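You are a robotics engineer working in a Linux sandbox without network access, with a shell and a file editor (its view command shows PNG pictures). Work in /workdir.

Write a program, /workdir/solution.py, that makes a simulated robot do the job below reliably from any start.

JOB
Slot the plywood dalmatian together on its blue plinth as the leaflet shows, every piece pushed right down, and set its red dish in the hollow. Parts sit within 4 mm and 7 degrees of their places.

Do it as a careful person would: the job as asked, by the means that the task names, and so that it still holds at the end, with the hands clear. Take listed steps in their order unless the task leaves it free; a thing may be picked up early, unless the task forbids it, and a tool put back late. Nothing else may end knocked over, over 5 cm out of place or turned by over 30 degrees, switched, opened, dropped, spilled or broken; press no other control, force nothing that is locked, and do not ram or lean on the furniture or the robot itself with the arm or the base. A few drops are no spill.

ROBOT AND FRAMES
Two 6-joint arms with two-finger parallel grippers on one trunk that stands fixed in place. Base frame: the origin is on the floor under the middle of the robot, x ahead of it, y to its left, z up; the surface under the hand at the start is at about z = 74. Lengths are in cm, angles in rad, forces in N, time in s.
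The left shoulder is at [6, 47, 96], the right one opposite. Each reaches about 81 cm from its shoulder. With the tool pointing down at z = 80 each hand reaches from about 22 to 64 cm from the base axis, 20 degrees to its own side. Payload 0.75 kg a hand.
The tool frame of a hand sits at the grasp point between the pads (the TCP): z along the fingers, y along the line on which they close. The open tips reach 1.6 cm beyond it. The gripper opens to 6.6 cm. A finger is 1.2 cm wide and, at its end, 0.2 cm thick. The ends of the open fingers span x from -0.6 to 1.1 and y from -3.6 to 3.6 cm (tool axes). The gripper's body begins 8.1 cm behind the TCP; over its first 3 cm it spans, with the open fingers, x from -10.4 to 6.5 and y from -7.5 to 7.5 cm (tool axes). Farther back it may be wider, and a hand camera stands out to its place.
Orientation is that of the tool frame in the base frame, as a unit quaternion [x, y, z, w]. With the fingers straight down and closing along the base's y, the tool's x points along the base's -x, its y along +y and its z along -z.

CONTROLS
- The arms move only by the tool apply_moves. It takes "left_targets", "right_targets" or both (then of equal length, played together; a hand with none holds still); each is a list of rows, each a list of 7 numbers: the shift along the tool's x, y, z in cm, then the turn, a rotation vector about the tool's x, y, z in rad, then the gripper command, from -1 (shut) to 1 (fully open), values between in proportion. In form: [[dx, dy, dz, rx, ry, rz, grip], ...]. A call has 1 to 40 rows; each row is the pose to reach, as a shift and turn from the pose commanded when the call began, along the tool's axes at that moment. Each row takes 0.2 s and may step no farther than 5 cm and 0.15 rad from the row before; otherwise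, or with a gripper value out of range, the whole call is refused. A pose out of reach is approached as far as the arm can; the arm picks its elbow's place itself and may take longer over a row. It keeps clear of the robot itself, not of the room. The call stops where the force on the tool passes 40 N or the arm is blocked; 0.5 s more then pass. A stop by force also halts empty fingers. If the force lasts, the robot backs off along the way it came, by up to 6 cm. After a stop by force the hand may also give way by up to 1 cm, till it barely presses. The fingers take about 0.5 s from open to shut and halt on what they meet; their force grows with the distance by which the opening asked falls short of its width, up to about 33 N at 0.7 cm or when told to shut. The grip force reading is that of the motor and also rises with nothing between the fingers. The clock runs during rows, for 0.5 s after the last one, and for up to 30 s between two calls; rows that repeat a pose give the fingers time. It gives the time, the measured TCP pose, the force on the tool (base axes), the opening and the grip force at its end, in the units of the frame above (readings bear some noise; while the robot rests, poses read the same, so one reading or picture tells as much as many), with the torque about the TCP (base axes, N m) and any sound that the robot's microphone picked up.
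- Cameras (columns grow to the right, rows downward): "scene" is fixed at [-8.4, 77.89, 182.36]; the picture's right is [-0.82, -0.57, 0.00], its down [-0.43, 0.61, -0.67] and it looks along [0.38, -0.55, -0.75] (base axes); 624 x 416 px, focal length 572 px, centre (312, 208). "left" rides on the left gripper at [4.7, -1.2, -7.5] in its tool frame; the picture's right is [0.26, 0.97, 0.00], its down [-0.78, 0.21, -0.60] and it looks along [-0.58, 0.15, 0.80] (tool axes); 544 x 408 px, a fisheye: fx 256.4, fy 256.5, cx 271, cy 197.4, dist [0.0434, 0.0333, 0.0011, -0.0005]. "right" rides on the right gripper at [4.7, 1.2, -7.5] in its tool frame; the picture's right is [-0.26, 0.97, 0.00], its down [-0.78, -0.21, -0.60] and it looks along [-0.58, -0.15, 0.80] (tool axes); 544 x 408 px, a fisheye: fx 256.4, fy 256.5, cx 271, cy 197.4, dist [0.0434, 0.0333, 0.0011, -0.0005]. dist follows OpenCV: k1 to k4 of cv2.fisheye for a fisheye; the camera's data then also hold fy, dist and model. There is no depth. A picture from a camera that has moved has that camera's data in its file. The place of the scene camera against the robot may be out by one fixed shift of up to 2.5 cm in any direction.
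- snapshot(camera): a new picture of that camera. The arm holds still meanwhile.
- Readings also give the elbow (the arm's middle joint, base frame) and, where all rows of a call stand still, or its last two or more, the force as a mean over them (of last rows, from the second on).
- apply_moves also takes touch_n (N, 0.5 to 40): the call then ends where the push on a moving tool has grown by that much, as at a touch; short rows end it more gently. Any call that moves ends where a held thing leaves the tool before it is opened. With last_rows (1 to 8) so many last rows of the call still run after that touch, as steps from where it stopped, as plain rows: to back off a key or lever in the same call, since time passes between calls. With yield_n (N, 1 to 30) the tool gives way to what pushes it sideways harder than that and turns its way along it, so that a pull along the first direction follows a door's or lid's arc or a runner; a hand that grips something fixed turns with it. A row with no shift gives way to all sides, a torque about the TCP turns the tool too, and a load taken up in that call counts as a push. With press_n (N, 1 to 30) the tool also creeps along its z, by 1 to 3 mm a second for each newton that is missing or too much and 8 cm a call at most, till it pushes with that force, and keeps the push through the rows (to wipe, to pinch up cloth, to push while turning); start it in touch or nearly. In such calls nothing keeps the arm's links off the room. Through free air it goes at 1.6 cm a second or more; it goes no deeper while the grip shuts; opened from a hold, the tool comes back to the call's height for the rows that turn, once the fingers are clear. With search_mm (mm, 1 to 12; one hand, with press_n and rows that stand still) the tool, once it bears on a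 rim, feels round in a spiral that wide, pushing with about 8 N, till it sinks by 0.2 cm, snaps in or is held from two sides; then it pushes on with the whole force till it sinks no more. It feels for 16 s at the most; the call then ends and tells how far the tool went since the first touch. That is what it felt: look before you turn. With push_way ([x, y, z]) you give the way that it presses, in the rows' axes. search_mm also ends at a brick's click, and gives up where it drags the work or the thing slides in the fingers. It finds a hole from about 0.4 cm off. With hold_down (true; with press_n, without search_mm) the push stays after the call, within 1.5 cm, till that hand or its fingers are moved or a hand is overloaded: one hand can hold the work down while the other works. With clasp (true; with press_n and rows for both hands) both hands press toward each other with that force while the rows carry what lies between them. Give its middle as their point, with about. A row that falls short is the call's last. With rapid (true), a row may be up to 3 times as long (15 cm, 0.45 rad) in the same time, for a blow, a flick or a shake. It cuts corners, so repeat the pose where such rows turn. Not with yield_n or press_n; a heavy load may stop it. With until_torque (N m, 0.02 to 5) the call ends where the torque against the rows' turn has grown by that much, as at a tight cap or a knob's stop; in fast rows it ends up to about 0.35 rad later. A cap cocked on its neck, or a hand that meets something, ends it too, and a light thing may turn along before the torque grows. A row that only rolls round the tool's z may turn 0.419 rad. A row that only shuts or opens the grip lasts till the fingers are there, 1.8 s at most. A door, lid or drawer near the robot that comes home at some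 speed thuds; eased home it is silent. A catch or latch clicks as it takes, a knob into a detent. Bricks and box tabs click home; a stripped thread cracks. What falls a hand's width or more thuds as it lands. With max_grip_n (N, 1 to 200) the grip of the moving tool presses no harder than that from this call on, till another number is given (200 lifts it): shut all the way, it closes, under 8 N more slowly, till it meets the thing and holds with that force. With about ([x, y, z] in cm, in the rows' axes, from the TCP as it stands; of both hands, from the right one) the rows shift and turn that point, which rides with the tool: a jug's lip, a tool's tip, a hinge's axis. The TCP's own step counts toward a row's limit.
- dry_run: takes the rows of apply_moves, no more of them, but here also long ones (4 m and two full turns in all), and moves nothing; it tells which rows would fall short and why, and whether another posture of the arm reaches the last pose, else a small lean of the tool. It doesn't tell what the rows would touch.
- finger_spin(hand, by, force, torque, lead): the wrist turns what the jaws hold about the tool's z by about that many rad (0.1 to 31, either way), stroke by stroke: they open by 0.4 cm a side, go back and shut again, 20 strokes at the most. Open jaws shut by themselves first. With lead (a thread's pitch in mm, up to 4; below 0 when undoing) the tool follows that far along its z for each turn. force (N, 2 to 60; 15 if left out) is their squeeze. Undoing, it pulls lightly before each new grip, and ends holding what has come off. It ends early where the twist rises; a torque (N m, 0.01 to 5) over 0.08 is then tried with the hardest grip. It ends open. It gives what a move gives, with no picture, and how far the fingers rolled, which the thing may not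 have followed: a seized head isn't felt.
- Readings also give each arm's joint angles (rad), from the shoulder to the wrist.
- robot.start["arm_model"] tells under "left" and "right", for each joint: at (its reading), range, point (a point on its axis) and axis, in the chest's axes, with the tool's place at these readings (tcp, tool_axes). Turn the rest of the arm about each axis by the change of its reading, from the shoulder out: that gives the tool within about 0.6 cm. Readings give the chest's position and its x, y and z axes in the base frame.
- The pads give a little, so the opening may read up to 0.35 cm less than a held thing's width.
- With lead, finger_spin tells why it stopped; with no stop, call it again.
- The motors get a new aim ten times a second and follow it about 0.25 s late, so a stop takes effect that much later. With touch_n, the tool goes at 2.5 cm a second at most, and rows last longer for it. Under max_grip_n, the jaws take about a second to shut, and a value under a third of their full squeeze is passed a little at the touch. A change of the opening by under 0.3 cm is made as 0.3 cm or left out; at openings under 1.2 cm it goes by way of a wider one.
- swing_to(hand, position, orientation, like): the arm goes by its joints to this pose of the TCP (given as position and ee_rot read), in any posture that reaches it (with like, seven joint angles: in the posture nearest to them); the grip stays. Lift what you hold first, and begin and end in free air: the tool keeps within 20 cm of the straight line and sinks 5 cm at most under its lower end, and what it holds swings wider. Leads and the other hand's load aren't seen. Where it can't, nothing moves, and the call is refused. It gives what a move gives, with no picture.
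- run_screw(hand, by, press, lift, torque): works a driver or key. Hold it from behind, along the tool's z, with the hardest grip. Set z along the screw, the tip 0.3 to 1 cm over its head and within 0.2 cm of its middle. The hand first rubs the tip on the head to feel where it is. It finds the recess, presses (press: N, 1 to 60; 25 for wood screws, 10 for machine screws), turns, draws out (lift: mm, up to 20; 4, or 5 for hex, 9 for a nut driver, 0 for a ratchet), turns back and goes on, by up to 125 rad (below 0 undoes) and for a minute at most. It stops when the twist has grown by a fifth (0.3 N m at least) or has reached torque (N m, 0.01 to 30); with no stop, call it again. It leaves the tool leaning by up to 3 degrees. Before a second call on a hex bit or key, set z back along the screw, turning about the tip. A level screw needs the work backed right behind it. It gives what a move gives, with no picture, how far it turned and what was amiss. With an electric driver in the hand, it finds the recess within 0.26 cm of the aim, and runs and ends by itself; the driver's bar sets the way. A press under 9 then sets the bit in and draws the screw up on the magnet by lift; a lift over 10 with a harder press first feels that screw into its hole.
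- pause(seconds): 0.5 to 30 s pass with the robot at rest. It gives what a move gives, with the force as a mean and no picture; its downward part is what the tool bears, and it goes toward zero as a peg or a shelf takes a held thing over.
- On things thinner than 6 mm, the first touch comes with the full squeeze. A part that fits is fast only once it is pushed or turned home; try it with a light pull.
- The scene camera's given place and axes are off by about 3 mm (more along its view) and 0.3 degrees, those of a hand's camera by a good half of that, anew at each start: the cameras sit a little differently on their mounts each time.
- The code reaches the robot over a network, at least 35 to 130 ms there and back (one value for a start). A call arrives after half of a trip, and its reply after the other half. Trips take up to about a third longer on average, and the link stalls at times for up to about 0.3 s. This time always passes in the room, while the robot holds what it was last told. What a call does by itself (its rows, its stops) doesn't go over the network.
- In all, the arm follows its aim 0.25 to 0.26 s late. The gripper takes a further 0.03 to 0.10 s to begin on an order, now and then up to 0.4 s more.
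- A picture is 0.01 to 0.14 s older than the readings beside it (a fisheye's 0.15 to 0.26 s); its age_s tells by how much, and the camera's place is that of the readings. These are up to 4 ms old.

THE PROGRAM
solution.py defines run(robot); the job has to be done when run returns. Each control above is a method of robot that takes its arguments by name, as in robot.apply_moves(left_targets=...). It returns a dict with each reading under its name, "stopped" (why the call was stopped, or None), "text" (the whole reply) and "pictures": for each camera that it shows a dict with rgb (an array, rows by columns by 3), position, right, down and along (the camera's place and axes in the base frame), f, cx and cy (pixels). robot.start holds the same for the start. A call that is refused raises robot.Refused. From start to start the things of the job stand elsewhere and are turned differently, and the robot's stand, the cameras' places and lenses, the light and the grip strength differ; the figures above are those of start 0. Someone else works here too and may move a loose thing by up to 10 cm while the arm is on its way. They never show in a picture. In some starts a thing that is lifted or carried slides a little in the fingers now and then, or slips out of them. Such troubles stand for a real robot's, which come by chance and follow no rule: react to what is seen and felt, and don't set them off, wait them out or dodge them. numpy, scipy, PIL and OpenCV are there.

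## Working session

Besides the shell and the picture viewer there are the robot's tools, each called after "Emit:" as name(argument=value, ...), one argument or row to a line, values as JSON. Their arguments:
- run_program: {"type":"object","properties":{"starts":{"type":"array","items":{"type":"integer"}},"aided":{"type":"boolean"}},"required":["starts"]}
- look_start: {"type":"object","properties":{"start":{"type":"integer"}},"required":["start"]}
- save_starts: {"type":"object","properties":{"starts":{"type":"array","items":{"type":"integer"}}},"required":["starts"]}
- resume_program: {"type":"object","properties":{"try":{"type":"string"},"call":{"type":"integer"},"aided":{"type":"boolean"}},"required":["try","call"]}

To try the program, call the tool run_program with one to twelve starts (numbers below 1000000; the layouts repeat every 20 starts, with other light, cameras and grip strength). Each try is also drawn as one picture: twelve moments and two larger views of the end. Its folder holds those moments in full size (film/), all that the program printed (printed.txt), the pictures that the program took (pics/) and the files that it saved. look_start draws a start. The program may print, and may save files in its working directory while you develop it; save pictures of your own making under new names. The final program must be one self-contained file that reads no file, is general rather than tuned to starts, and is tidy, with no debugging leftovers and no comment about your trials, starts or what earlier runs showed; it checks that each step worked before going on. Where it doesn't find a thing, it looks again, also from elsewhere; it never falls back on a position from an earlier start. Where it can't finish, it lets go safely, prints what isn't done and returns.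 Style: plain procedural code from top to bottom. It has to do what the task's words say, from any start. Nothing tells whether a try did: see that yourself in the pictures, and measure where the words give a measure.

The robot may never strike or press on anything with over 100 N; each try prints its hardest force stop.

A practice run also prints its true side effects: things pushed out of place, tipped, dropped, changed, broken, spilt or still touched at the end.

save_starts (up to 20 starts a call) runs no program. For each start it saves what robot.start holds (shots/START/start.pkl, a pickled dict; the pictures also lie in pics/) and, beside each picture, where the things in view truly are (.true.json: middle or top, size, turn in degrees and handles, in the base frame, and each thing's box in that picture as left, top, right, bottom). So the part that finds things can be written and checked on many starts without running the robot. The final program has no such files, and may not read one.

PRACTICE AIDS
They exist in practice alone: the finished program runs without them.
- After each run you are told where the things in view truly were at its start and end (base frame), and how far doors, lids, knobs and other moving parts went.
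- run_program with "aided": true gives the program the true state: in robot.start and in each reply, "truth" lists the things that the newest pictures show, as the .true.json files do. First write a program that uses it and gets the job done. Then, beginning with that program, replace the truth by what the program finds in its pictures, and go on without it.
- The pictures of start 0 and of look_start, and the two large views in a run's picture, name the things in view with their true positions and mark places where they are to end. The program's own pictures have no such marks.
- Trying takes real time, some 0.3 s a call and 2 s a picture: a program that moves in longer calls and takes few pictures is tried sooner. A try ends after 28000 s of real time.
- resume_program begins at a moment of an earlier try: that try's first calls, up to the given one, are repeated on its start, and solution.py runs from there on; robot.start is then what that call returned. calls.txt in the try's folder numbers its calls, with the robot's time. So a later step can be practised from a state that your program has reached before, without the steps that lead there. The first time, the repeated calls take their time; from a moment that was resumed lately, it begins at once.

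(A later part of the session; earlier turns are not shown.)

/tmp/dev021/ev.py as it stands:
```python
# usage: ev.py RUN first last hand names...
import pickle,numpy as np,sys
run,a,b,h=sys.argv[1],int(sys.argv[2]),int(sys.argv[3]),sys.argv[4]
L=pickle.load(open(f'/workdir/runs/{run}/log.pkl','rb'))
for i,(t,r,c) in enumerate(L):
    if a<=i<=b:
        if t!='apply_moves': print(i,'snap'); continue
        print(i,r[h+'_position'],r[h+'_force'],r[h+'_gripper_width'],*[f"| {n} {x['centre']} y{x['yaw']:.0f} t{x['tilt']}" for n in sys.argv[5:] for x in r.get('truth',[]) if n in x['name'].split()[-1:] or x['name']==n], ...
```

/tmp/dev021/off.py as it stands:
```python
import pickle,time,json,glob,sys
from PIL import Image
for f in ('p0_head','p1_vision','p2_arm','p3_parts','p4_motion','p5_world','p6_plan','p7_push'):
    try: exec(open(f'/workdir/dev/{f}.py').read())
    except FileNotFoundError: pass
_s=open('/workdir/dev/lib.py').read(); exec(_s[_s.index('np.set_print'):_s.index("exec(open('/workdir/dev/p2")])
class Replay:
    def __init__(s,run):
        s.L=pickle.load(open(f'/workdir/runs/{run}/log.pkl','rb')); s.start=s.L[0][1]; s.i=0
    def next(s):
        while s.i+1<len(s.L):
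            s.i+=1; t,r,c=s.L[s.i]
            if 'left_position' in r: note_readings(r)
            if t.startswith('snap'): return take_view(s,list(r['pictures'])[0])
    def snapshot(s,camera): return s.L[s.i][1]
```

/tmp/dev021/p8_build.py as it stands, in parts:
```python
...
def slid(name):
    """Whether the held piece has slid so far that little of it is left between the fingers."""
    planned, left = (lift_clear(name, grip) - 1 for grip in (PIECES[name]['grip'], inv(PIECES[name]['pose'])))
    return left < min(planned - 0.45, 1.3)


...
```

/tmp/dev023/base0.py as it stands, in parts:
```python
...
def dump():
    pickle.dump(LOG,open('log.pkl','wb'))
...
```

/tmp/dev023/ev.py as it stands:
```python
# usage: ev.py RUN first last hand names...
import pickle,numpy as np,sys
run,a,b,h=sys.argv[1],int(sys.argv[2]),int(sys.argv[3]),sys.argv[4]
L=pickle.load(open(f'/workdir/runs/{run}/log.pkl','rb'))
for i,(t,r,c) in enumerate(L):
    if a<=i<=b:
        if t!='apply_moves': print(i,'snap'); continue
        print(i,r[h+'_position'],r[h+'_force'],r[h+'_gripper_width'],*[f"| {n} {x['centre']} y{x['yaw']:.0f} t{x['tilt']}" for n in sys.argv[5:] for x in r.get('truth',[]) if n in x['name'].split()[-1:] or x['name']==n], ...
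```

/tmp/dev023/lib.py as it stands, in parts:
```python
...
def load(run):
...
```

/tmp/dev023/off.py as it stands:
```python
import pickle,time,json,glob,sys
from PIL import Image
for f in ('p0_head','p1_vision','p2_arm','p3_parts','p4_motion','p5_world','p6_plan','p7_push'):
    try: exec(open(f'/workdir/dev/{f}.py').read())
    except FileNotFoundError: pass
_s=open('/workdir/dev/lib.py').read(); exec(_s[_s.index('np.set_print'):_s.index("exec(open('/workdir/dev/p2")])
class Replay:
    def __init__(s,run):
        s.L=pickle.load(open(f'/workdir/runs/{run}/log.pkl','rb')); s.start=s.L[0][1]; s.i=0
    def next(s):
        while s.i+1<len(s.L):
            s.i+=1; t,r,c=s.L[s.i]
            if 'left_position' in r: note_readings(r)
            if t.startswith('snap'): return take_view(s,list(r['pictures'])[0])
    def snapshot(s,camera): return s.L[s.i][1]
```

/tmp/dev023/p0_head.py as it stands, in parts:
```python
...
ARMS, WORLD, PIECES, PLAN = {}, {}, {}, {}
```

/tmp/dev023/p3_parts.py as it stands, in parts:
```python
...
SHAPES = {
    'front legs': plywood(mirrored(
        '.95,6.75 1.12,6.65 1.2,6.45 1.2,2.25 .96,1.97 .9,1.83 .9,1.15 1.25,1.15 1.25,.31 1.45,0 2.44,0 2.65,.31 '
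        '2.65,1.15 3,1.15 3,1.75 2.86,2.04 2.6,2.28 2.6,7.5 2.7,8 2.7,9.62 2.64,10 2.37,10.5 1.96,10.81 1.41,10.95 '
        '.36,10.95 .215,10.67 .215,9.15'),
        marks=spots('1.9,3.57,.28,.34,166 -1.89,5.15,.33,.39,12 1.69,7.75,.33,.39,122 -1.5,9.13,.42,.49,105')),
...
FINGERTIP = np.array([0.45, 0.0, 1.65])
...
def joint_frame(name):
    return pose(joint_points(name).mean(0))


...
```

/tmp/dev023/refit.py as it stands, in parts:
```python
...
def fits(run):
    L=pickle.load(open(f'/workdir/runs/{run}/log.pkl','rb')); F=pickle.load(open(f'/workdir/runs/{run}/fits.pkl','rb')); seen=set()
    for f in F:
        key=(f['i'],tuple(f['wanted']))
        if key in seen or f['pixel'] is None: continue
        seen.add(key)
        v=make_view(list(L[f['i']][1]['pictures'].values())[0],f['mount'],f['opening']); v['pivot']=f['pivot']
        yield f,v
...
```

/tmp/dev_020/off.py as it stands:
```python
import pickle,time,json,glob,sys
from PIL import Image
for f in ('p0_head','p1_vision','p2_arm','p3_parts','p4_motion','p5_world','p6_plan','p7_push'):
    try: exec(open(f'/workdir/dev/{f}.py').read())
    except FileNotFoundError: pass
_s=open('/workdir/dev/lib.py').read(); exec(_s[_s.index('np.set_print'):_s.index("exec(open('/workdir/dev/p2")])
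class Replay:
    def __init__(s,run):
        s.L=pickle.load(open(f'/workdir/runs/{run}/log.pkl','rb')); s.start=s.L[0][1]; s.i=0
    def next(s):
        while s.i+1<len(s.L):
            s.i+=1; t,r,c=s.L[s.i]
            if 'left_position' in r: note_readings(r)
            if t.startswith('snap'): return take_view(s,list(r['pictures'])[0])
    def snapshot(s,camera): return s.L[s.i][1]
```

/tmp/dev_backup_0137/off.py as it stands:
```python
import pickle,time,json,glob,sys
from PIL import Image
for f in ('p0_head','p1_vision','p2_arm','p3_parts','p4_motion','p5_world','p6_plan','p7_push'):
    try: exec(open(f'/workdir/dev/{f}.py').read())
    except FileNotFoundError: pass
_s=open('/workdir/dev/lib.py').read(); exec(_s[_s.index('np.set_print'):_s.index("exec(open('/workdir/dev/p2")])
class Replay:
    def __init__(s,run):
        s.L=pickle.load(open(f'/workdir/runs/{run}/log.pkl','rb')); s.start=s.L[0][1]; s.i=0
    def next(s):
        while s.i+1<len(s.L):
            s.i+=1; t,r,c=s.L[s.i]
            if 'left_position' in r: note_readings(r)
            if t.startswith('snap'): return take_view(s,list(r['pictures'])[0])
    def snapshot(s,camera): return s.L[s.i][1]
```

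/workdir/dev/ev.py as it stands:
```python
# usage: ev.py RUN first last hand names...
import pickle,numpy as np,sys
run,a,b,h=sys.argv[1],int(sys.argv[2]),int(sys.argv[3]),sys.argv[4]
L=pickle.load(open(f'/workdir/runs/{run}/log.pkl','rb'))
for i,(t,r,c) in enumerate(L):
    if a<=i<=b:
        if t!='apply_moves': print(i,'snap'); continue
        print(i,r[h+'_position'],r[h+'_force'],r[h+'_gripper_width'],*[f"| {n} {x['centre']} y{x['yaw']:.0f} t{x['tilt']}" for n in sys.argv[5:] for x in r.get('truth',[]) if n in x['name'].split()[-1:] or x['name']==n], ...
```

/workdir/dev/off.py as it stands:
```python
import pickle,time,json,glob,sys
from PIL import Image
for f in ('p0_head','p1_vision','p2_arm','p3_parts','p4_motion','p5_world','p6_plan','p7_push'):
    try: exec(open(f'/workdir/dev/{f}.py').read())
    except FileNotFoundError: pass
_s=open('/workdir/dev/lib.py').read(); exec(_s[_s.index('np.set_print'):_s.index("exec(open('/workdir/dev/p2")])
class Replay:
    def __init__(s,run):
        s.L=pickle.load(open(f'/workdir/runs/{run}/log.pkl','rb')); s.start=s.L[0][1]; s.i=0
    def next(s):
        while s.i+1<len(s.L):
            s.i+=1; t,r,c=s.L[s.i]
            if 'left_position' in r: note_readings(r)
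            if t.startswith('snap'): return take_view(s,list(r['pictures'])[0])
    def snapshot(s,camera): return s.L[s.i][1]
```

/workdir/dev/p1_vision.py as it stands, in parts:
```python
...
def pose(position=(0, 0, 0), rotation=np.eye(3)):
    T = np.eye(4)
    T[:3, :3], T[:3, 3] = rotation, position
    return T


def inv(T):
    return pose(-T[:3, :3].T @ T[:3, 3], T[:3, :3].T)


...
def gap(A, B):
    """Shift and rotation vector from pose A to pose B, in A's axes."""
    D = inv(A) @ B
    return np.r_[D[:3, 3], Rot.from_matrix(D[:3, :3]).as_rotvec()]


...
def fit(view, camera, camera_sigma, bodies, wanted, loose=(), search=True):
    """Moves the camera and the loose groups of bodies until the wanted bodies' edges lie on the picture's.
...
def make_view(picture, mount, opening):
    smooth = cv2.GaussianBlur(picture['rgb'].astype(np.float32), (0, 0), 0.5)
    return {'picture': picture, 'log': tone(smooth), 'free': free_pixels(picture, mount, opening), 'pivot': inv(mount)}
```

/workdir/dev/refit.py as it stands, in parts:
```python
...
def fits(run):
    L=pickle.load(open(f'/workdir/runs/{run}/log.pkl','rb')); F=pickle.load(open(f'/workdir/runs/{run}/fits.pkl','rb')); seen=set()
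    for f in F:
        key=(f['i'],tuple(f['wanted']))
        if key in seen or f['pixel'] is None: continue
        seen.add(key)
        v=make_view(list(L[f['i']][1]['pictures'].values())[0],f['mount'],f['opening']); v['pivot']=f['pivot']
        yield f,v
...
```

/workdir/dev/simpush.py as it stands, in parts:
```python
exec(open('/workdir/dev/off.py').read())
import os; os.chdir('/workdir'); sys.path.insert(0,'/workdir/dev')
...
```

```bash
cd /workdir && cat > dev/slides.py <<'E'
import pickle,numpy as np,sys,glob,re
from scipy.spatial.transform import Rotation as Rot
N=0
for d in sorted(sum([glob.glob(f'/workdir/runs/{a}_*') for a in sys.argv[1:]],[])):
    try: L=pickle.load(open(d+'/log.pkl','rb'))
    except Exception: continue
    out=[]
    for h in ('left','right'):
        prev=None
        for i,(t,r,c) in enumerate(L):
            if t!='apply_moves' or 'truth' not in r: continue
            w=r[h+'_gripper_width']
            if not (r[h+'_grasp_force']>8 and w>0.15): prev=None; continue
            R=Rot.from_quat(r[h+'_ee_rot']).as_matrix(); p=np.array(r[h+'_position'])
            c=[(np.linalg.norm((R.T@(np.array(x['centre'])-p)-(0.4,0,2.5))*(1,4,0.6)),x) for x in r['truth'] if 'plinth' not in x['name'] and (prev is None or x['name']==prev[0])]
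            if not c: continue
            x=min(c,key=lambda a:a[0])[1]; loc=R.T@(np.array(x['centre'])-p)
            if prev is None: N+=1
            elif np.linalg.norm(loc-prev[1])>0.45+0.02*np.linalg.norm(p-prev[3]) and abs((R@(loc-prev[1]))[2])>0.3 or abs(x['tilt']-prev[2])>5:
                out.append(f"{x['name']} #{i} moved {np.linalg.norm(p-prev[3]):.0f} slid(base) {(R@(loc-prev[1])).round(1).tolist()} tilt {prev[2]}->{x['tilt']} Fz {r[h+'_force'][2]}")
            prev=(x['name'],loc,x['tilt'],p)
    if out: print(d[14:],*out[:8],sep='\n    ')
print(N,'holds')
E
python3 dev/slides.py 019 020 021 023 | grep -v "dish.*moved [012] " | cut -c1-140 | head -120
```

```text
019_start11
    front legs #173 moved 29 slid(base) [0.2, 0.4, -0.6] tilt 1->17 Fz -1.8
    front legs #174 moved 17 slid(base) [-0.3, 0.1, -0.4] tilt 17->1 Fz 2.6
    hind legs #198 moved 42 slid(base) [0.3, 0.4, -0.8] tilt 1->12 Fz -0.2
    hind legs #199 moved 16 slid(base) [-0.2, 0.2, -0.2] tilt 12->2 Fz 2.1
    large rib #270 moved 32 slid(base) [0.2, 0.5, -0.6] tilt 1->16 Fz -2.1
    large rib #271 moved 19 slid(base) [-0.3, 0.1, -0.4] tilt 16->1 Fz 2.1
    large rib #305 moved 26 slid(base) [0.2, 0.4, -0.7] tilt 1->17 Fz -1.3
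    large rib #306 moved 10 slid(base) [-0.2, 0.1, -0.3] tilt 17->0 Fz 1.4
019_start15
    front legs #175 moved 37 slid(base) [-0.0, 0.3, 0.0] tilt 0->11 Fz 0.5
    front legs #176 moved 18 slid(base) [-0.2, -0.0, 0.1] tilt 11->1 Fz 2.2
    large rib #260 moved 37 slid(base) [-0.1, 0.3, -0.1] tilt 1->11 Fz -0.9
    large rib #261 moved 15 slid(base) [-0.2, -0.0, 0.1] tilt 11->1 Fz 3.1
    large rib #292 moved 24 slid(base) [0.0, 0.3, 0.1] tilt 1->17 Fz 0.2
    large rib #293 moved 12 slid(base) [-0.1, 0.1, -0.1] tilt 17->0 Fz 2.5
    large rib #323 moved 27 slid(base) [-0.1, 0.2, -0.0] tilt 1->16 Fz -0.6
    large rib #324 moved 15 slid(base) [-0.1, 0.1, 0.0] tilt 16->0 Fz 2.2
019_start5
    hind legs #90 moved 32 slid(base) [0.2, -0.5, 0.0] tilt 1->11 Fz -2.1
    hind legs #91 moved 14 slid(base) [0.2, -0.2, 0.1] tilt 11->1 Fz 2.3
    large rib #226 moved 33 slid(base) [0.0, -0.6, 0.3] tilt 1->11 Fz -0.7
    large rib #227 moved 12 slid(base) [0.1, -0.2, 0.2] tilt 11->1 Fz 2.2
    large rib #254 moved 20 slid(base) [0.2, -0.7, 0.2] tilt 2->17 Fz -0.9
    large rib #255 moved 10 slid(base) [0.3, -0.2, -0.1] tilt 17->2 Fz 3.0
    black ears #522 moved 33 slid(base) [0.2, -0.6, 0.1] tilt 1->18 Fz -2.2
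    black ears #523 moved 21 slid(base) [0.2, -0.5, 0.4] tilt 18->1 Fz 2.8
020_start1
    hind legs #186 moved 34 slid(base) [0.2, -0.5, 0.1] tilt 0->12 Fz -0.7
    hind legs #187 moved 15 slid(base) [0.3, -0.3, 0.1] tilt 12->0 Fz 1.9
    large rib #255 moved 36 slid(base) [0.3, -0.6, 0.3] tilt 1->11 Fz -0.8
    large rib #256 moved 14 slid(base) [0.2, -0.3, 0.0] tilt 11->0 Fz 2.8
    large rib #286 moved 23 slid(base) [0.3, -0.7, 0.2] tilt 1->17 Fz -0.8
    large rib #287 moved 12 slid(base) [0.4, -0.4, 0.1] tilt 17->1 Fz 1.7
    small rib #352 moved 26 slid(base) [0.4, -0.6, 0.2] tilt 2->15 Fz -0.2
    small rib #353 moved 14 slid(base) [0.3, -0.3, 0.1] tilt 15->1 Fz 1.4
020_start12
    hind legs #296 moved 26 slid(base) [-0.6, -0.6, 0.3] tilt 1->20 Fz 1.4
    hind legs #298 moved 26 slid(base) [0.3, 0.8, -0.3] tilt 20->0 Fz 1.4
    hind legs #300 moved 25 slid(base) [-0.6, -0.7, 0.3] tilt 0->20 Fz 1.9
    hind legs #302 moved 26 slid(base) [0.4, 0.8, -0.2] tilt 20->0 Fz 2.2
    hind legs #304 moved 26 slid(base) [-0.6, -0.6, 0.3] tilt 0->20 Fz 1.5
    hind legs #306 moved 47 slid(base) [0.9, -0.5, 0.7] tilt 20->1 Fz 1.9
    hind legs #330 moved 25 slid(base) [-0.5, -0.7, 0.2] tilt 1->15 Fz 1.3
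    hind legs #332 moved 26 slid(base) [0.3, 0.8, -0.2] tilt 15->0 Fz 2.2
020_start17
    small rib #443 moved 30 slid(base) [-0.1, -1.1, 0.3] tilt 1->2 Fz 2.6
    toy dog dish #221 moved 17 slid(base) [-0.1, -0.3, -0.2] tilt 7->1 Fz 1.8
    dog tail #519 moved 27 slid(base) [0.1, -0.4, -0.4] tilt 1->21 Fz -2.0
    dog tail #520 moved 14 slid(base) [-0.2, -0.1, -0.3] tilt 21->2 Fz 1.6
020_start19
    hind legs #179 moved 36 slid(base) [-0.1, 0.5, -0.2] tilt 0->15 Fz -2.1
    hind legs #180 moved 16 slid(base) [-0.2, 0.1, -0.2] tilt 15->1 Fz 1.8
    large rib #237 moved 38 slid(base) [-0.0, 0.6, -0.3] tilt 2->11 Fz -0.7
    large rib #238 moved 14 slid(base) [-0.3, 0.1, -0.0] tilt 11->1 Fz 1.8
    large rib #267 moved 24 slid(base) [-0.1, 0.6, -0.2] tilt 2->17 Fz -0.5
    large rib #268 moved 12 slid(base) [-0.2, 0.2, -0.2] tilt 17->1 Fz 1.7
    large rib #308 moved 27 slid(base) [-0.1, 0.7, -0.2] tilt 1->16 Fz -0.8
    large rib #309 moved 14 slid(base) [-0.4, 0.2, -0.2] tilt 16->1 Fz 2.0
020_start2
    front legs #215 moved 0 slid(base) [0.1, 0.0, -0.5] tilt 1->1 Fz 1.1
    large rib #333 moved 32 slid(base) [-0.1, -0.5, 0.2] tilt 2->8 Fz -0.9
    large rib #334 moved 9 slid(base) [0.1, -0.0, 0.1] tilt 8->2 Fz 1.8
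    red collar #478 moved 22 slid(base) [-0.3, 1.4, 0.5] tilt 1->29 Fz -0.4
    red collar #479 moved 20 slid(base) [0.1, 0.9, 1.1] tilt 29->2 Fz 2.7
020_start3
    front legs #110 moved 36 slid(base) [-0.1, 1.0, -0.5] tilt 0->8 Fz -2.4
    front legs #111 moved 20 slid(base) [-0.3, 0.4, -0.2] tilt 8->1 Fz 2.1
    hind legs #135 moved 35 slid(base) [-0.1, 1.0, -0.5] tilt 0->6 Fz -1.0
    large rib #225 moved 38 slid(base) [0.0, 1.3, -0.6] tilt 1->8 Fz -1.0
    large rib #226 moved 8 slid(base) [-0.3, 0.1, -0.0] tilt 8->2 Fz 2.0
    large rib #261 moved 24 slid(base) [-0.2, 1.1, -0.4] tilt 2->11 Fz -0.6
    large rib #262 moved 9 slid(base) [-0.3, 0.4, -0.3] tilt 11->0 Fz 2.0
    small rib #335 moved 27 slid(base) [-0.2, 1.1, -0.5] tilt 2->10 Fz 0.2
020_start4
    front legs #278 moved 2 slid(base) [0.0, 0.1, -0.9] tilt 0->0 Fz -3.9
    hind legs #304 moved 39 slid(base) [0.3, 0.0, -0.1] tilt 1->12 Fz -1.5
    hind legs #305 moved 14 slid(base) [0.0, -0.1, -0.1] tilt 12->2 Fz 2.1
    large rib #363 moved 38 slid(base) [0.2, -0.1, -0.1] tilt 1->10 Fz -0.3
    large rib #364 moved 15 slid(base) [0.1, -0.2, -0.0] tilt 10->1 Fz 1.5
    large rib #394 moved 25 slid(base) [0.4, -0.0, -0.1] tilt 2->16 Fz -0.7
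    large rib #395 moved 13 slid(base) [0.1, -0.0, -0.1] tilt 16->1 Fz 1.3
    large rib #427 moved 28 slid(base) [0.4, -0.0, -0.1] tilt 1->16 Fz -1.1
020_start6
    backbone #167 moved 25 slid(base) [-0.3, 0.0, 0.3] tilt 0->12 Fz -1.2
    backbone #168 moved 14 slid(base) [0.0, 0.0, 0.3] tilt 12->1 Fz 1.9
    dog tail #399 moved 28 slid(base) [-0.2, 0.3, 0.4] tilt 0->24 Fz -0.9
    dog tail #400 moved 19 slid(base) [0.0, 0.1, 0.4] tilt 24->1 Fz 2.3
    dog head #430 moved 20 slid(base) [-0.4, 0.4, 0.6] tilt 1->21 Fz 1.5
    dog head #431 moved 6 slid(base) [0.2, 0.2, 0.1] tilt 21->1 Fz 2.5
021_start0
    small rib #368 moved 24 slid(base) [0.2, -0.9, 0.4] tilt 1->1 Fz 2.3
    backbone #204 moved 3 slid(base) [-0.0, -0.1, -1.4] tilt 1->2 Fz -3.9
    backbone #206 moved 27 slid(base) [0.0, -0.6, -0.5] tilt 2->9 Fz 0.4
    backbone #207 moved 13 slid(base) [-0.3, -0.2, -0.3] tilt 9->3 Fz 2.2
    dog tail #456 moved 30 slid(base) [-0.0, -0.8, -0.5] tilt 0->23 Fz -0.8
    dog tail #457 moved 18 slid(base) [-0.3, -0.3, -0.3] tilt 23->1 Fz 1.0
    dog head #485 moved 22 slid(base) [0.2, -0.8, -0.4] tilt 1->19 Fz 0.7
    dog head #486 moved 5 slid(base) [-0.5, -0.2, -0.1] tilt 19->0 Fz 2.8
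021_start10
    hind legs #316 moved 36 slid(base) [0.0, 0.5, -0.9] tilt 1->12 Fz -1.7
    hind legs #317 moved 13 slid(base) [-0.5, -0.1, -0.2] tilt 12->1 Fz 2.9
    large rib #427 moved 35 slid(base) [0.3, 0.8, -0.8] tilt 1->12 Fz -1.3
    large rib #428 moved 15 slid(base) [-0.4, -0.1, -0.3] tilt 12->0 Fz 2.7
    toy dog dish #234 moved 24 slid(base) [0.3, -0.2, 0.5] tilt 1->21 Fz 0.8
    toy dog dish #236 moved 23 slid(base) [-0.2, -0.1, -0.7] tilt 21->4 Fz 1.9
021_start12
    toy dog dish #291 moved 33 slid(base) [-0.4, 0.0, 0.0] tilt 0->17 Fz 1.8
    toy dog dish #293 moved 33 slid(base) [0.4, 0.2, 0.0] tilt 17->1 Fz 1.9
    toy dog dish #297 moved 33 slid(base) [-0.4, 0.1, 0.1] tilt 1->17 Fz 0.9
    toy dog dish #299 moved 32 slid(base) [0.4, 0.1, 0.0] tilt 17->0 Fz 1.0
    toy dog dish #303 moved 32 slid(base) [-0.3, 0.1, -0.0] tilt 0->17 Fz 1.2
    toy dog dish #305 moved 35 slid(base) [-0.6, 0.0, 0.1] tilt 17->0 Fz 1.7
    toy dog dish #326 moved 32 slid(base) [-0.4, 0.1, 0.0] tilt 1->19 Fz 1.4
    toy dog dish #328 moved 32 slid(base) [0.4, 0.1, 0.1] tilt 19->1 Fz 2.4
021_start13
    front legs #177 moved 36 slid(base) [-0.2, 0.9, -0.2] tilt 1->14 Fz -3.0
    front legs #178 moved 23 slid(base) [-0.5, 0.4, -0.1] tilt 14->1 Fz 2.7
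    hind legs #198 moved 37 slid(base) [-0.3, 0.7, -0.2] tilt 1->14 Fz -0.9
    hind legs #199 moved 16 slid(base) [-0.4, 0.2, -0.0] tilt 14->2 Fz 3.1
```

```bash
cd /workdir && python3 - <<'E'
s=open('dev/slides.py').read()
a=s.index("            if prev is None: N+=1"); b=s.index("    if out:")
s=s[:a]+'''            if R[2,2]>-0.3 or (x['tilt']>4 and prev is not None and np.linalg.norm(p-prev[3])>6): continue
            dz=x['centre'][2]-p[2]
            if prev is None: N+=1
            elif abs(dz-prev[1])>0.45+0.008*np.linalg.norm(p-prev[3]) and 'dish' not in x['name']:
                out.append(f"{x['name']} #{i} moved {np.linalg.norm(p-prev[3]):.0f} dz {dz-prev[1]:.1f} tilt {prev[2]}->{x['tilt']} Fz {r[h+'_force'][2]}")
            prev=(x['name'],dz,x['tilt'],p)
'''+s[b:].replace("out[:8],sep='\\n    '","out[:4],sep=' | '")
open('dev/slides.py','w').write(s)
E
python3 dev/slides.py 019 020 021 023 | cut -c1-260 | head -30
```

```text
019_start11 | front legs #174 moved 41 dz -0.9 tilt 1->1 Fz 2.6 | hind legs #199 moved 53 dz -0.9 tilt 1->2 Fz 2.1 | large rib #306 moved 34 dz -0.8 tilt 1->0 Fz 1.4 | large rib #337 moved 40 dz -0.9 tilt 1->0 Fz 2.7
020_start12 | front legs #271 moved 35 dz -0.8 tilt 1->1 Fz 2.5 | hind legs #292 moved 55 dz -1.1 tilt 1->1 Fz -0.5 | hind legs #306 moved 54 dz 1.1 tilt 0->1 Fz 1.9 | hind legs #380 moved 54 dz 0.9 tilt 0->1 Fz 1.7
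020_start19 | small rib #344 moved 40 dz -0.8 tilt 1->2 Fz 1.9
020_start2 | front legs #215 moved 0 dz -0.5 tilt 1->1 Fz 1.1 | red collar #479 moved 39 dz 1.5 tilt 1->2 Fz 2.7
020_start3 | small rib #366 moved 26 dz -0.7 tilt 1->1 Fz 2.3
020_start4 | front legs #278 moved 2 dz -0.9 tilt 0->0 Fz -3.9
021_start0 | backbone #204 moved 3 dz -1.4 tilt 1->2 Fz -3.9 | backbone #207 moved 38 dz -0.8 tilt 2->3 Fz 2.2 | dog tail #457 moved 46 dz -0.8 tilt 0->1 Fz 1.0
021_start10 | hind legs #317 moved 46 dz -1.0 tilt 1->1 Fz 2.9 | large rib #428 moved 48 dz -0.8 tilt 1->0 Fz 2.7 | large rib #460 moved 33 dz -0.8 tilt 2->3 Fz -1.1 | backbone #343 moved 2 dz -1.0 tilt 0->0 Fz -3.3
021_start12 | front legs #422 moved 35 dz -0.7 tilt 1->2 Fz 1.7
021_start14 | small rib #181 moved 3 dz -2.5 tilt 1->1 Fz -3.7 | small rib #183 moved 36 dz -10.4 tilt 1->1 Fz -0.5 | small rib #184 moved 12 dz 1.5 tilt 1->1 Fz 1.6 | small rib #186 moved 1 dz 0.9 tilt 1->1 Fz 3.0
021_start16 | dog tail #502 moved 46 dz 1.0 tilt 0->0 Fz 2.0
021_start6 | dog head #524 moved 25 dz 0.7 tilt 0->1 Fz 2.0
021_start9 | large rib #542 moved 1 dz -0.6 tilt 1->1 Fz 2.0
023_start0 | small rib #304 moved 31 dz 0.7 tilt 1->1 Fz 2.9
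023_start10 | hind legs #133 moved 47 dz -1.0 tilt 0->1 Fz 2.3 | small rib #292 moved 40 dz -0.8 tilt 1->1 Fz 2.4 | small rib #315 moved 32 dz -0.8 tilt 1->1 Fz 2.4
023_start12 | front legs #177 moved 36 dz -0.8 tilt 0->1 Fz 3.2 | hind legs #200 moved 56 dz -0.9 tilt 0->1 Fz 1.7
023_start3 | dog tail #392 moved 40 dz -0.9 tilt 0->1 Fz 1.9
023_start4 | front legs #146 moved 0 dz -0.5 tilt 1->1 Fz 4.4
023_start5 | small rib #487 moved 2 dz -0.5 tilt 2->2 Fz 1.8 | dog tail #614 moved 32 dz -0.8 tilt 0->1 Fz -1.5
023_start7 | large rib #299 moved 0 dz -0.7 tilt 1->1 Fz 2.6
498 holds
```

```bash
cd /workdir && cat > /tmp/hf2.py <<'E'
import sys,os,collections
D=sys.argv[1]
src=open('/workdir/dev/off.py').read().replace("/workdir/dev/{f}",D+"/{f}")
exec(src)
S=[]
for run in ['023_start%d'%s for s in (0,1,2,3,4,6,7,8,9,10)]:
    L=pickle.load(open(f'/workdir/runs/{run}/log.pkl','rb')); F=pickle.load(open(f'/workdir/runs/{run}/fits.pkl','rb'))
    st=sorted(glob.glob(f'/workdir/runs/{run}/state_*.pkl'))[-1]; w=pickle.load(open(st,'rb'))[1]; WORLD.update(front=w['front'],back=w['back'])
    seen=collections.Counter()
    for f in F:
        if len(f['wanted'])==1 and not f['search'] and not np.any(f['sigma']) and f['opening']<0.6 and len(f['loose'])==1:
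            k=f['wanted'][0]; name=f['bodies'][k][0]
            seen[name]+=1
            if seen[name] not in (1,2) : continue
            view=dict(make_view(list(L[f['i']][1]['pictures'].values())[0],f['mount'],f['opening']))
            B=[(SHAPES[n],T) for n,T in f['bodies']]; T0=B[k][1]; J=joint_frame(name if 'rib' not in name else name+' a'); out=[]
            for d in ((0,0,0),(0.4,0,0),(-0.4,0,0),(0,0.5,0),(0,1.0,0)):
                B[k]=(B[k][0],T0@pose(d))
                for slip in (1,3,8):
                    sigma = np.r_[0.1 * slip, 0.1, 0.1 * slip, np.radians([0.5, 1.5 * slip, 0.5])]
                    r=fit(view,f['camera'],np.zeros(6),B,[k],[(f['loose'][0][0],[k],sigma)],slip>1)
                    g=gap(T0@J,r['bodies'][k][1]@J); out.append([g[0],g[1],g[5]*57.3,r['hits'][k],r['count'][k]])
            S.append((name,run,f['i'],np.array(out).reshape(5,3,5)))
pickle.dump(S,open(sys.argv[2],'wb'))
E
time (python3 /tmp/hf2.py /tmp/dev023 /tmp/a.pkl &  python3 /tmp/hf2.py /workdir/dev /tmp/b.pkl; wait)
cat > /tmp/hr.py <<'E'
import pickle,numpy as np
for fn in 'ab':
  S=pickle.load(open(f'/tmp/{fn}.pkl','rb'))
  for stop,pen in ((0.72,(.01,.03,.08)),(0.85,(0,.04,.12)),(0.85,(0,.08,.16)),(0.9,(0,.06,.2))):
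    res={}
    for name,run,i,A in S:
        e=[]
        for c in range(5):
            best=(0.5,None)
            for j in range(3):
                s=A[c,j,3]/max(A[c,j,4],12)-pen[j]
                if s>best[0]: best=(s,j)
                if best[0]>stop: break
            e.append(A[c,best[1],:2] if best[1] is not None else np.array([(0,0),(.4,0),(-.4,0),(0,.5),(0,1)][c]))
        res.setdefault('big' if name in('front legs','hind legs','backbone','head') else 'bone' if name=='bone' else 'small',[]).append(e)
    print(fn,stop,pen,*[f"{k}: false>.15 {(np.abs(np.array(v)[:,0,0])>.15).mean():.2f} v>.3 {(np.abs(np.array(v)[:,0,1])>.3).mean():.2f} ok {((np.abs(np.array(v)[:,1:,0])<.18)&(np.abs(np.array(v)[:,1:,1])<.35)).mean(0).round(2)} |" for k,v in res.items()])
E
python3 /tmp/hr.py
```

```text
a 0.72 (0.01, 0.03, 0.08) big: false>.15 0.00 v>.3 0.00 ok [0.78 0.69 0.32 0.34] | small: false>.15 0.00 v>.3 0.00 ok [0.55 0.38 0.07 0.11] | bone: false>.15 0.05 v>.3 0.05 ok [0.45 0.3  0.4  0.  ] |
a 0.85 (0, 0.04, 0.12) big: false>.15 0.00 v>.3 0.00 ok [0.88 0.82 0.52 0.55] | small: false>.15 0.01 v>.3 0.00 ok [0.68 0.51 0.19 0.17] | bone: false>.15 0.05 v>.3 0.05 ok [0.4 0.3 0.3 0. ] |
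a 0.85 (0, 0.08, 0.16) big: false>.15 0.00 v>.3 0.00 ok [0.84 0.76 0.45 0.54] | small: false>.15 0.01 v>.3 0.00 ok [0.62 0.48 0.14 0.16] | bone: false>.15 0.05 v>.3 0.05 ok [0.4  0.25 0.3  0.  ] |
a 0.9 (0, 0.06, 0.2) big: false>.15 0.00 v>.3 0.00 ok [0.86 0.81 0.51 0.38] | small: false>.15 0.01 v>.3 0.00 ok [0.61 0.5  0.18 0.11] | bone: false>.15 0.00 v>.3 0.00 ok [0.4  0.25 0.3  0.  ] |
b 0.72 (0.01, 0.03, 0.08) big: false>.15 0.03 v>.3 0.00 ok [0.84 0.8  0.31 0.38] | small: false>.15 0.00 v>.3 0.00 ok [0.59 0.48 0.16 0.18] | bone: false>.15 0.05 v>.3 0.05 ok [0.45 0.5  0.3  0.2 ] |
b 0.85 (0, 0.04, 0.12) big: false>.15 0.04 v>.3 0.00 ok [0.9  0.86 0.56 0.56] | small: false>.15 0.01 v>.3 0.00 ok [0.69 0.64 0.29 0.22] | bone: false>.15 0.05 v>.3 0.05 ok [0.45 0.5  0.3  0.2 ] |
b 0.85 (0, 0.08, 0.16) big: false>.15 0.01 v>.3 0.00 ok [0.84 0.84 0.45 0.54] | small: false>.15 0.01 v>.3 0.00 ok [0.66 0.57 0.25 0.2 ] | bone: false>.15 0.05 v>.3 0.05 ok [0.45 0.45 0.25 0.15] |
b 0.9 (0, 0.06, 0.2) big: false>.15 0.04 v>.3 0.00 ok [0.88 0.85 0.54 0.38] | small: false>.15 0.01 v>.3 0.00 ok [0.66 0.6  0.22 0.16] | bone: false>.15 0.00 v>.3 0.00 ok [0.4  0.45 0.25 0.15] |
real	3m6.070s
user	6m1.326s
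sys	0m5.215s
```

```bash
cd /workdir && cat > /tmp/hf3.py <<'E'
import sys,os,collections
D=sys.argv[1]
src=open('/workdir/dev/off.py').read().replace("/workdir/dev/{f}",D+"/{f}")
exec(src)
S=[]
for run in ['023_start%d'%s for s in (0,1,2,3,5,6,8)]:
    L=pickle.load(open(f'/workdir/runs/{run}/log.pkl','rb')); F=pickle.load(open(f'/workdir/runs/{run}/fits.pkl','rb'))
    st=sorted(glob.glob(f'/workdir/runs/{run}/state_*.pkl'))[-1]; w=pickle.load(open(st,'rb'))[1]; WORLD.update(front=w['front'],back=w['back'])
    G=[f for f in F if np.any(f['sigma']) and f['i']>20 and f['pixel'] is not None and f['hits'].sum()>0.6*f['count'].sum()]
    for f in G[::4]:
        view=dict(make_view(list(L[f['i']][1]['pictures'].values())[0],f['mount'],f['opening']))
        r=fit(view,f['camera'],f['sigma'],[(SHAPES[n],T) for n,T in f['bodies']],f['wanted'],f['loose'],f['search'])
        tip=inv(f['mount'])@pose(FINGERTIP)
        S.append((run,f['i'],f['bodies'][f['wanted'][0]][0],r['hits'].sum(),r['count'].sum(),(r['camera']@tip)[:3,3],np.sqrt(np.trace(r['doubt'][:3,:3]))))
pickle.dump(S,open(sys.argv[2],'wb'))
E
python3 /tmp/hf3.py /tmp/dev023 /tmp/a.pkl &  python3 /tmp/hf3.py /workdir/dev /tmp/b.pkl; wait
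python3 - <<'E'
import pickle,numpy as np
A,B=(pickle.load(open(f'/tmp/{x}.pkl','rb')) for x in 'ab')
for kind in ('plinth','rack'):
    k=[i for i,a in enumerate(A) if a[2]==kind]
    d=np.array([B[i][5]-A[i][5] for i in k])
    print(kind,len(k),'share',np.mean([A[i][3]/A[i][4] for i in k]).round(3),np.mean([B[i][3]/B[i][4] for i in k]).round(3),'count',np.mean([A[i][4] for i in k]).round(),np.mean([B[i][4] for i in k]).round(),'diff rms',np.sqrt((d**2).mean(0)).round(3),'max',np.abs(d).max(0).round(2),'doubt',np.mean([A[i][6] for i in k]).round(3),np.mean([B[i][6] for i in k]).round(3))
E
```

```text
plinth 170 share 0.929 0.929 count 868.0 891.0 diff rms [0.004 0.005 0.006] max [0.02 0.03 0.04] doubt 0.116 0.115
rack 28 share 0.863 0.861 count 394.0 400.0 diff rms [0.002 0.008 0.006] max [0.01 0.02 0.03] doubt 0.077 0.076
```

```bash
cd /workdir && for s in 6 9; do grep -n "BESIDE" -B12 -A8 runs/023_start$s/debug.txt | cut -c1-150; echo; done; grep -n "FIND" -B2 -A3 runs/023_start5/debug.txt | cut -c1-150 | grep -v shove
```

```text
68-opening 0.34
69-  held #120 [114/168] 8 0.67 [-0.   -0.01 -0.07  0.18 -0.11 -0.04]
70-  held #123 [151/174] 1 0.86 [-0.13  0.01 -0.02  0.18 -0.01 -0.75]
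71-  dog #123 [251/276] [] [[ 0.23 -0.09  3.43  0.23 -0.09  3.42]] []
72-  held #125 [148/172] 1 0.85 [-0.03 -0.01 -0.01  0.05 -0.09 -0.11]
73-  dog #125 [282/316] [] [[ 0.06 -0.01  1.34  0.05 -0.01  1.33]] []
74-settled 1.50 [[ 0.06 -0.01  1.34  0.05 -0.01  1.33]] 126
75-down 0.75 [[ 0.    0.05  0.82 -0.03  0.05  0.83]] [-3.2, 2.5, 0.9]
76-down 0.00 [[-0.19  0.21  0.56 -0.19  0.21  0.52]] [0.1, 1.2, 8.9]
77-press [[-0.35  0.33  0.58 -0.34  0.33  0.51]] [-0.7, 1.8, 11.9]
78-  held #129 [160/183] 3 0.84 [-0.29 -0.19 -0.23  0.88 -0.39 -4.09]
79-  dog #129 [283/327] [] [[-0.12  0.59  0.54 -0.13  0.61  0.19]] []
80:BESIDE
81-  held #133 [154/178] 1 0.86 [ 0.24 -0.02  0.22 -1.12  0.25  1.61]
82-  dog #133 [239/263] [] [[-0.44  0.04  3.64 -0.42  0.05  3.7 ]] []
83-  held #135 [156/175] 1 0.89 [ 0.15 -0.02  0.02 -0.19  0.01  0.9 ]
84-  dog #135 [274/301] [] [[ 0.09 -0.06  1.55  0.09 -0.06  1.61]] []
85-settled 1.50 [[-0.02  0.    1.44 -0.    0.    1.45]] 139
86-down 0.75 [[-0.05  0.1   0.99 -0.03  0.1   0.99]] [-1.7, 2.3, 5.0]
87-down 0.00 [[-0.13  0.13  0.38 -0.1   0.13  0.36]] [0.2, 0.9, 6.5]
88-press [[-0.23  0.25  0.36 -0.2   0.25  0.32]] [0.7, 0.3, 10.1]

86-settled 1.70 [[0.05 0.06 1.7  0.05 0.06 1.72]] 135
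87-down 1.13 [[ 0.09 -0.    1.22  0.09 -0.    1.24]] [-0.6, -0.2, 2.9]
88-down 0.57 [[ 0.32 -0.08  1.22  0.31 -0.08  1.2 ]] [-0.5, 2.3, 12.9]
89-MISS 1.22
90-  held #138 [159/168] 1 0.94 [-0.09  0.02 -0.01  0.05 -0.09 -0.51]
91-  dog #138 [353/362] [] [[0.05 0.03 1.52 0.04 0.03 1.49]] []
92-settled 1.57 [[-0.06 -0.08  1.52 -0.07 -0.08  1.49]] 139
93-down 0.78 [[-0.12  0.01  0.75 -0.13  0.01  0.75]] [-0.5, 0.3, 2.2]
94-down 0.00 [[-0.   -0.08  0.53  0.   -0.08  0.51]] [-2.1, 5.7, 9.0]
95-press [[ 0.32 -0.19  0.54  0.3  -0.19  0.47]] [-1.0, 5.8, 13.8]
96-  held #142 [112/150] 8 0.72 [-0.52  0.04 -0.23  0.88 -0.3  -5.92]
97-  dog #142 [335/349] [] [[ 0.18 -0.54  0.81  0.17 -0.56  0.35]] []
98:BESIDE
99-  held #146 [133/159] 1 0.83 [ 0.17 -0.    0.21 -1.06  0.15  1.28]
100-  dog #146 [406/441] [] [[0.26 0.1  3.43 0.24 0.1  3.5 ]] []
101-  held #148 [137/162] 1 0.84 [ 0.08  0.    0.04 -0.31  0.04  0.74]
102-  dog #148 [334/348] [] [[ 0.01 -0.01  1.42  0.01 -0.01  1.49]] []
103-settled 1.50 [[ 0.01 -0.01  1.42  0.01 -0.01  1.49]] 149
104-down 0.75 [[-0.01 -0.09  0.89  0.   -0.09  0.89]] [0.6, -1.6, 2.3]
105-down 0.00 [[ 0.21 -0.17  0.67  0.21 -0.17  0.64]] [-1.3, 2.1, 9.5]
106-press [[ 0.36 -0.3   0.71  0.36 -0.3   0.65]] [-0.8, 3.6, 16.2]

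26-PUSH 56 left ((15, 5.2, 0), np.float64(2.25)) [1] [38.15 -2.98 22.55] [-2.25 -0.08  3.97] [-2.95 -0.23  3.89] [-0.3]
27:FIND plinth [35.52 -4.32 26.44]
28-FOUND #63 [35.46 -4.36 26.39]
33:FIND plinth [36.12 -4.01 27.72]
34-FOUND #76 [35.75 -4.26 26.73]
35-PUSH 76 right ((-15, -5.2, 180), np.float64(0.75)) [22] [35.46 -4.36 26.39] [0.75 0.01 1.32] [ 0.3  -0.04  0.34] [-0.07]
36:FIND plinth [35.75 -4.26 26.73]
37-FOUND #82 [35.72 -4.29 26.72]
--
43:FIND plinth [37.04 -3.58 29.37]
44-FOUND #95 [36.72 -3.74 28.1 ]
45-PUSH 95 right ((-15, -5.2, 180), np.float64(1.5)) [22] [35.72 -4.29 26.72] [1.5  0.03 2.65] [1.14 0.05 1.37] [0.92]
46-===== dish (20, 25.4, array([-0.02, -0.14,  2.  ])) 260.00 96
```

```bash
cd /workdir && python3 dev/ev.py 023_start6 115 146 left "front legs" plinth | grep -v snap | cut -c1-170; sed -n 64,68p runs/023_start6/debug.txt | cut -c1-150; echo; python3 dev/ev.py 023_start9 116 156 left "front legs" plinth | grep -v snap| cut -c1-170; sed -n 62,72p runs/023_start9/debug.txt | cut -c1-150
```

```text
116 [52.04, 35.03, 84.79] [1.5, 0.6, 3.0] 2.4 | front legs [51.8, 35.5, 80.7] y-90 t0 | plinth [35.3, -4.7, 75.3] y-177 t0 
117 [51.85, 35.03, 84.61] [6.0, -2.9, -1.5] 2.4 | front legs [51.8, 35.5, 80.7] y-90 t0 | plinth [35.3, -4.7, 75.3] y-177 t0 
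118 [51.83, 35.03, 84.57] [7.3, -3.0, 0.3] 0.34 | front legs [51.8, 35.5, 80.7] y-90 t0 | plinth [35.3, -4.7, 75.3] y-177 t0 
119 [51.62, 35.19, 86.74] [0.6, 0.0, -3.4] 0.34 | front legs [51.6, 35.7, 82.9] y-90 t0 | plinth [35.3, -4.7, 75.3] y-177 t0 
121 [47.58, 8.98, 93.07] [-3.9, 3.0, -1.4] 0.34 | front legs [46.5, 9.0, 88.7] y150 t18 | plinth [35.3, -4.7, 75.3] y-177 t0 
122 [41.37, -3.8, 88.41] [1.4, -1.4, 2.8] 0.34 | front legs [41.4, -4.4, 84.0] y93 t3 | plinth [35.3, -4.7, 75.3] y-177 t0 
124 [41.59, -3.89, 86.34] [-3.3, 4.7, 2.6] 0.34 | front legs [41.6, -4.4, 81.9] y93 t1 | plinth [35.3, -4.7, 75.3] y-177 t0 
126 [41.61, -3.97, 85.83] [-3.2, 2.5, 0.9] 0.34 | front legs [41.7, -4.4, 81.3] y93 t1 | plinth [35.3, -4.7, 75.3] y-177 t0 
127 [41.75, -4.04, 85.54] [0.1, 1.2, 8.9] 0.34 | front legs [41.7, -4.5, 81.1] y93 t1 | plinth [35.3, -4.7, 75.3] y-177 t0 
128 [41.86, -4.07, 85.54] [-0.7, 1.8, 11.9] 0.35 | front legs [41.8, -4.5, 81.1] y93 t2 | plinth [35.3, -4.7, 75.3] y-177 t0 
130 [41.82, -3.93, 91.97] [0.9, -0.6, -3.2] 0.34 | front legs [41.9, -4.4, 87.5] y93 t1 | plinth [35.3, -4.7, 75.3] y-177 t0 
132 [41.78, -4.33, 88.95] [0.6, -1.2, 2.8] 0.34 | front legs [41.9, -4.5, 84.5] y93 t4 | plinth [35.3, -4.7, 75.3] y-177 t0 
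134 [41.43, -4.29, 86.87] [0.3, -1.4, 2.1] 0.34 | front legs [41.5, -4.6, 82.4] y93 t3 | plinth [35.3, -4.7, 75.3] y-177 t0 
136 [41.73, -4.19, 86.79] [-1.4, 0.0, 2.7] 0.34 | front legs [41.8, -4.5, 82.3] y93 t2 | plinth [35.3, -4.7, 75.3] y-177 t0 
137 [41.64, -4.13, 86.8] [-1.7, 1.6, 1.6] 0.34 | front legs [41.7, -4.4, 82.3] y93 t2 | plinth [35.3, -4.7, 75.3] y-177 t0 
138 [41.69, -4.22, 86.74] [-0.7, 1.3, 1.8] 0.34 | front legs [41.7, -4.5, 82.3] y93 t2 | plinth [35.3, -4.7, 75.3] y-177 t0 
139 [41.74, -4.3, 86.28] [-1.7, 2.3, 5.0] 0.34 | front legs [41.7, -4.6, 81.8] y93 t2 | plinth [35.3, -4.8, 75.3] y-177 t0 
140 [41.78, -4.26, 85.66] [0.2, 0.9, 6.5] 0.34 | front legs [41.8, -4.6, 81.2] y93 t2 | plinth [35.3, -4.8, 75.3] y-177 t0 
141 [41.89, -4.32, 85.63] [0.7, 0.3, 10.1] 0.34 | front legs [41.8, -4.6, 81.2] y93 t3 | plinth [35.3, -4.8, 75.3] y-177 t0 
143 [41.52, -4.33, 85.66] [0.8, -2.0, -4.4] 0.34 | front legs [41.6, -4.6, 81.2] y93 t3 | plinth [35.3, -4.8, 75.3] y-177 t0 
144 [41.54, -4.32, 85.94] [2.0, -2.5, -3.0] 0.34 | front legs [41.6, -4.6, 81.5] y93 t3 | plinth [35.3, -4.8, 75.3] y-177 t0 
145 [41.54, -4.34, 85.93] [-5.6, 4.6, 0.8] 0.34 | front legs [41.6, -4.6, 81.5] y93 t3 | plinth [35.3, -4.8, 75.3] y-177 t0 
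146 [41.57, -4.36, 85.77] [-4.7, 4.9, -0.4] 0.34 | front legs [41.7, -4.6, 81.3] y93 t3 | plinth [35.3, -4.8, 75.3] y-177 t0 
===== front legs (30, 8.6, array([0.74, 9.45, 0.  ])) 238.80 113
   refit front legs 0.14 1 0.79 [ 0.03 -0.01  0.06  1.63 -0.12 -0.09]
rack #115 [651/927] 0.79 False
at grip [ 0.03 -0.03  0.03 -0.45 -0.42  0.08]
opening 0.34

117 [37.88, 11.39, 93.68] [-3.6, 3.8, -0.3] 0.35 | front legs [37.4, 11.3, 89.4] y145 t17 | plinth [33.9, -1.6, 75.4] y-3 t0 
118 [27.47, -0.33, 88.38] [0.5, -1.3, 1.9] 0.35 | front legs [27.5, -1.3, 84.4] y87 t0 | plinth [33.9, -1.6, 75.4] y-3 t0 
120 [27.38, -0.44, 86.1] [0.5, -0.8, 2.7] 0.35 | front legs [27.4, -1.4, 82.1] y86 t0 | plinth [33.9, -1.6, 75.4] y-3 t0 
122 [27.43, -0.37, 85.86] [0.0, 0.4, 1.4] 0.35 | front legs [27.5, -1.3, 81.9] y87 t0 | plinth [33.9, -1.6, 75.4] y-3 t0 
123 [27.56, -0.48, 86.19] [-0.2, 0.0, 3.1] 0.35 | front legs [27.6, -1.4, 82.2] y87 t0 | plinth [33.9, -1.6, 75.4] y-3 t0 
124 [27.42, -0.5, 86.06] [0.7, -0.8, 1.4] 0.35 | front legs [27.5, -1.5, 82.1] y87 t0 | plinth [33.9, -1.6, 75.4] y-3 t0 
125 [27.51, -0.52, 85.95] [-0.6, 3.4, 8.9] 0.35 | front legs [27.6, -1.5, 81.9] y87 t0 | plinth [33.9, -1.6, 75.4] y-3 t0 
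126 [27.36, -0.51, 86.29] [0.2, -1.2, 2.3] 0.35 | front legs [27.4, -1.5, 82.3] y86 t0 | plinth [33.9, -1.6, 75.4] y-3 t0 
128 [27.51, -0.39, 86.36] [0.7, -2.2, 2.7] 0.35 | front legs [27.6, -1.3, 82.4] y87 t1 | plinth [33.9, -1.6, 75.4] y-3 t0 
129 [27.49, -0.51, 86.26] [0.4, -0.2, 2.3] 0.35 | front legs [27.6, -1.4, 82.3] y87 t1 | plinth [33.9, -1.6, 75.4] y-3 t0 
130 [27.43, -0.66, 85.97] [0.0, 3.3, 9.0] 0.35 | front legs [27.5, -1.5, 82.0] y87 t1 | plinth [33.9, -1.6, 75.4] y-3 t0 
131 [27.36, -0.49, 86.38] [1.1, -1.4, 3.3] 0.35 | front legs [27.5, -1.4, 82.4] y87 t1 | plinth [33.9, -1.6, 75.4] y-3 t0 
133 [27.28, -0.6, 86.38] [-0.1, -1.1, 1.9] 0.35 | front legs [27.4, -1.5, 82.4] y87 t1 | plinth [33.9, -1.6, 75.4] y-3 t0 
134 [27.46, -0.51, 86.34] [0.9, -0.2, 1.3] 0.35 | front legs [27.5, -1.4, 82.4] y87 t1 | plinth [33.9, -1.6, 75.4] y-3 t0 
135 [27.51, -0.57, 85.86] [-0.6, -0.2, 2.9] 0.35 | front legs [27.6, -1.5, 81.9] y87 t1 | plinth [33.9, -1.6, 75.4] y-3 t0 
136 [27.7, -0.59, 85.83] [-0.5, 2.3, 12.9] 0.35 | front legs [27.7, -1.5, 81.9] y87 t2 | plinth [33.9, -1.6, 75.4] y-3 t0 
137 [27.5, -0.4, 86.09] [-0.8, 0.2, 2.2] 0.35 | front legs [27.6, -1.4, 82.1] y87 t1 | plinth [33.9, -1.6, 75.4] y-3 t0 
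139 [27.45, -0.37, 85.34] [-0.5, 0.3, 2.2] 0.35 | front legs [27.5, -1.3, 81.4] y87 t0 | plinth [33.9, -1.6, 75.4] y-3 t0 
140 [27.57, -0.43, 85.1] [-2.1, 5.7, 9.0] 0.35 | front legs [27.6, -1.4, 81.1] y87 t1 | plinth [33.9, -1.6, 75.4] y-3 t0 
141 [27.88, -0.44, 85.07] [-1.0, 5.8, 13.8] 0.38 | front legs [27.8, -1.4, 81.1] y87 t3 | plinth [33.9, -1.6, 75.4] y-3 t0 
143 [27.69, -0.36, 91.79] [1.4, -1.1, -3.8] 0.35 | front legs [27.7, -1.3, 87.9] y87 t1 | plinth [33.9, -1.6, 75.4] y-3 t0 
145 [27.63, -1.01, 88.16] [0.4, -0.5, 1.8] 0.35 | front legs [27.7, -1.5, 84.1] y87 t6 | plinth [33.9, -1.6, 75.4] y-3 t0 
147 [27.46, -1.01, 86.13] [0.4, -1.1, 2.4] 0.35 | front legs [27.5, -1.6, 82.1] y87 t5 | plinth [33.9, -1.6, 75.4] y-3 t0 
149 [27.52, -0.93, 85.54] [0.6, -1.6, 2.3] 0.35 | front legs [27.5, -1.6, 81.5] y87 t4 | plinth [33.9, -1.6, 75.4] y-3 t0 
150 [27.73, -0.95, 85.3] [-1.3, 2.1, 9.5] 0.35 | front legs [27.6, -1.6, 81.3] y87 t4 | plinth [33.9, -1.6, 75.4] y-3 t0 
151 [27.81, -1.01, 85.32] [-0.8, 3.6, 16.2] 0.35 | front legs [27.7, -1.7, 81.3] y87 t4 | plinth [33.9, -1.6, 75.4] y-3 t0 
153 [27.44, -0.93, 86.01] [-1.8, 0.5, 1.2] 0.35 | front legs [27.5, -1.6, 82.0] y87 t4 | plinth [33.9, -1.6, 75.4] y-3 t0 
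155 [27.42, -1.0, 85.41] [1.2, -1.7, 1.6] 0.35 | front legs [27.5, -1.6, 81.4] y87 t4 | plinth [33.9, -1.6, 75.4] y-3 t0 
156 [27.69, -0.97, 85.31] [-0.2, 2.4, 13.5] 0.35 | front legs [27.6, -1.6, 81.3] y87 t4 | plinth [33.9, -1.6, 75.4] y-3 t0 
  dog #100 [54/79] [] [[-0.09  0.03 -0.09 -0.1   0.04 -0.07 -0.1   0.03 -0.05 -0.1   0.03 -0.08]] []
relaxed [[-0.13 -0.06 -0.06 -0.14 -0.05 -0.06 -0.15 -0.06 -0.07 -0.14 -0.07 -0.06]] [-2.8, -2.5, -0.3]
placed #107 [187/209] 0.92 [ 0.03 -0.   -0.04  0.48  0.26 -0.  ]
##### front legs 107
===== front legs (25, 15.1, array([0.59, 9.49, 0.  ])) 230.40 108
   refit front legs 0.35 1 0.76 [-0.01  0.01 -0.01  0.29 -0.2  -0.02]
rack #111 [697/932] 0.76 False
at grip [ 0.17  0.02  0.07 -0.19  0.09  0.24]
opening 0.35
  held #116 [86/147] 8 0.58 [-0.01  0.   -0.11 -0.38  0.08  0.17]
  held #119 [153/166] 1 0.91 [ 0.06 -0.   -0.1   0.32 -0.13  0.19]
```

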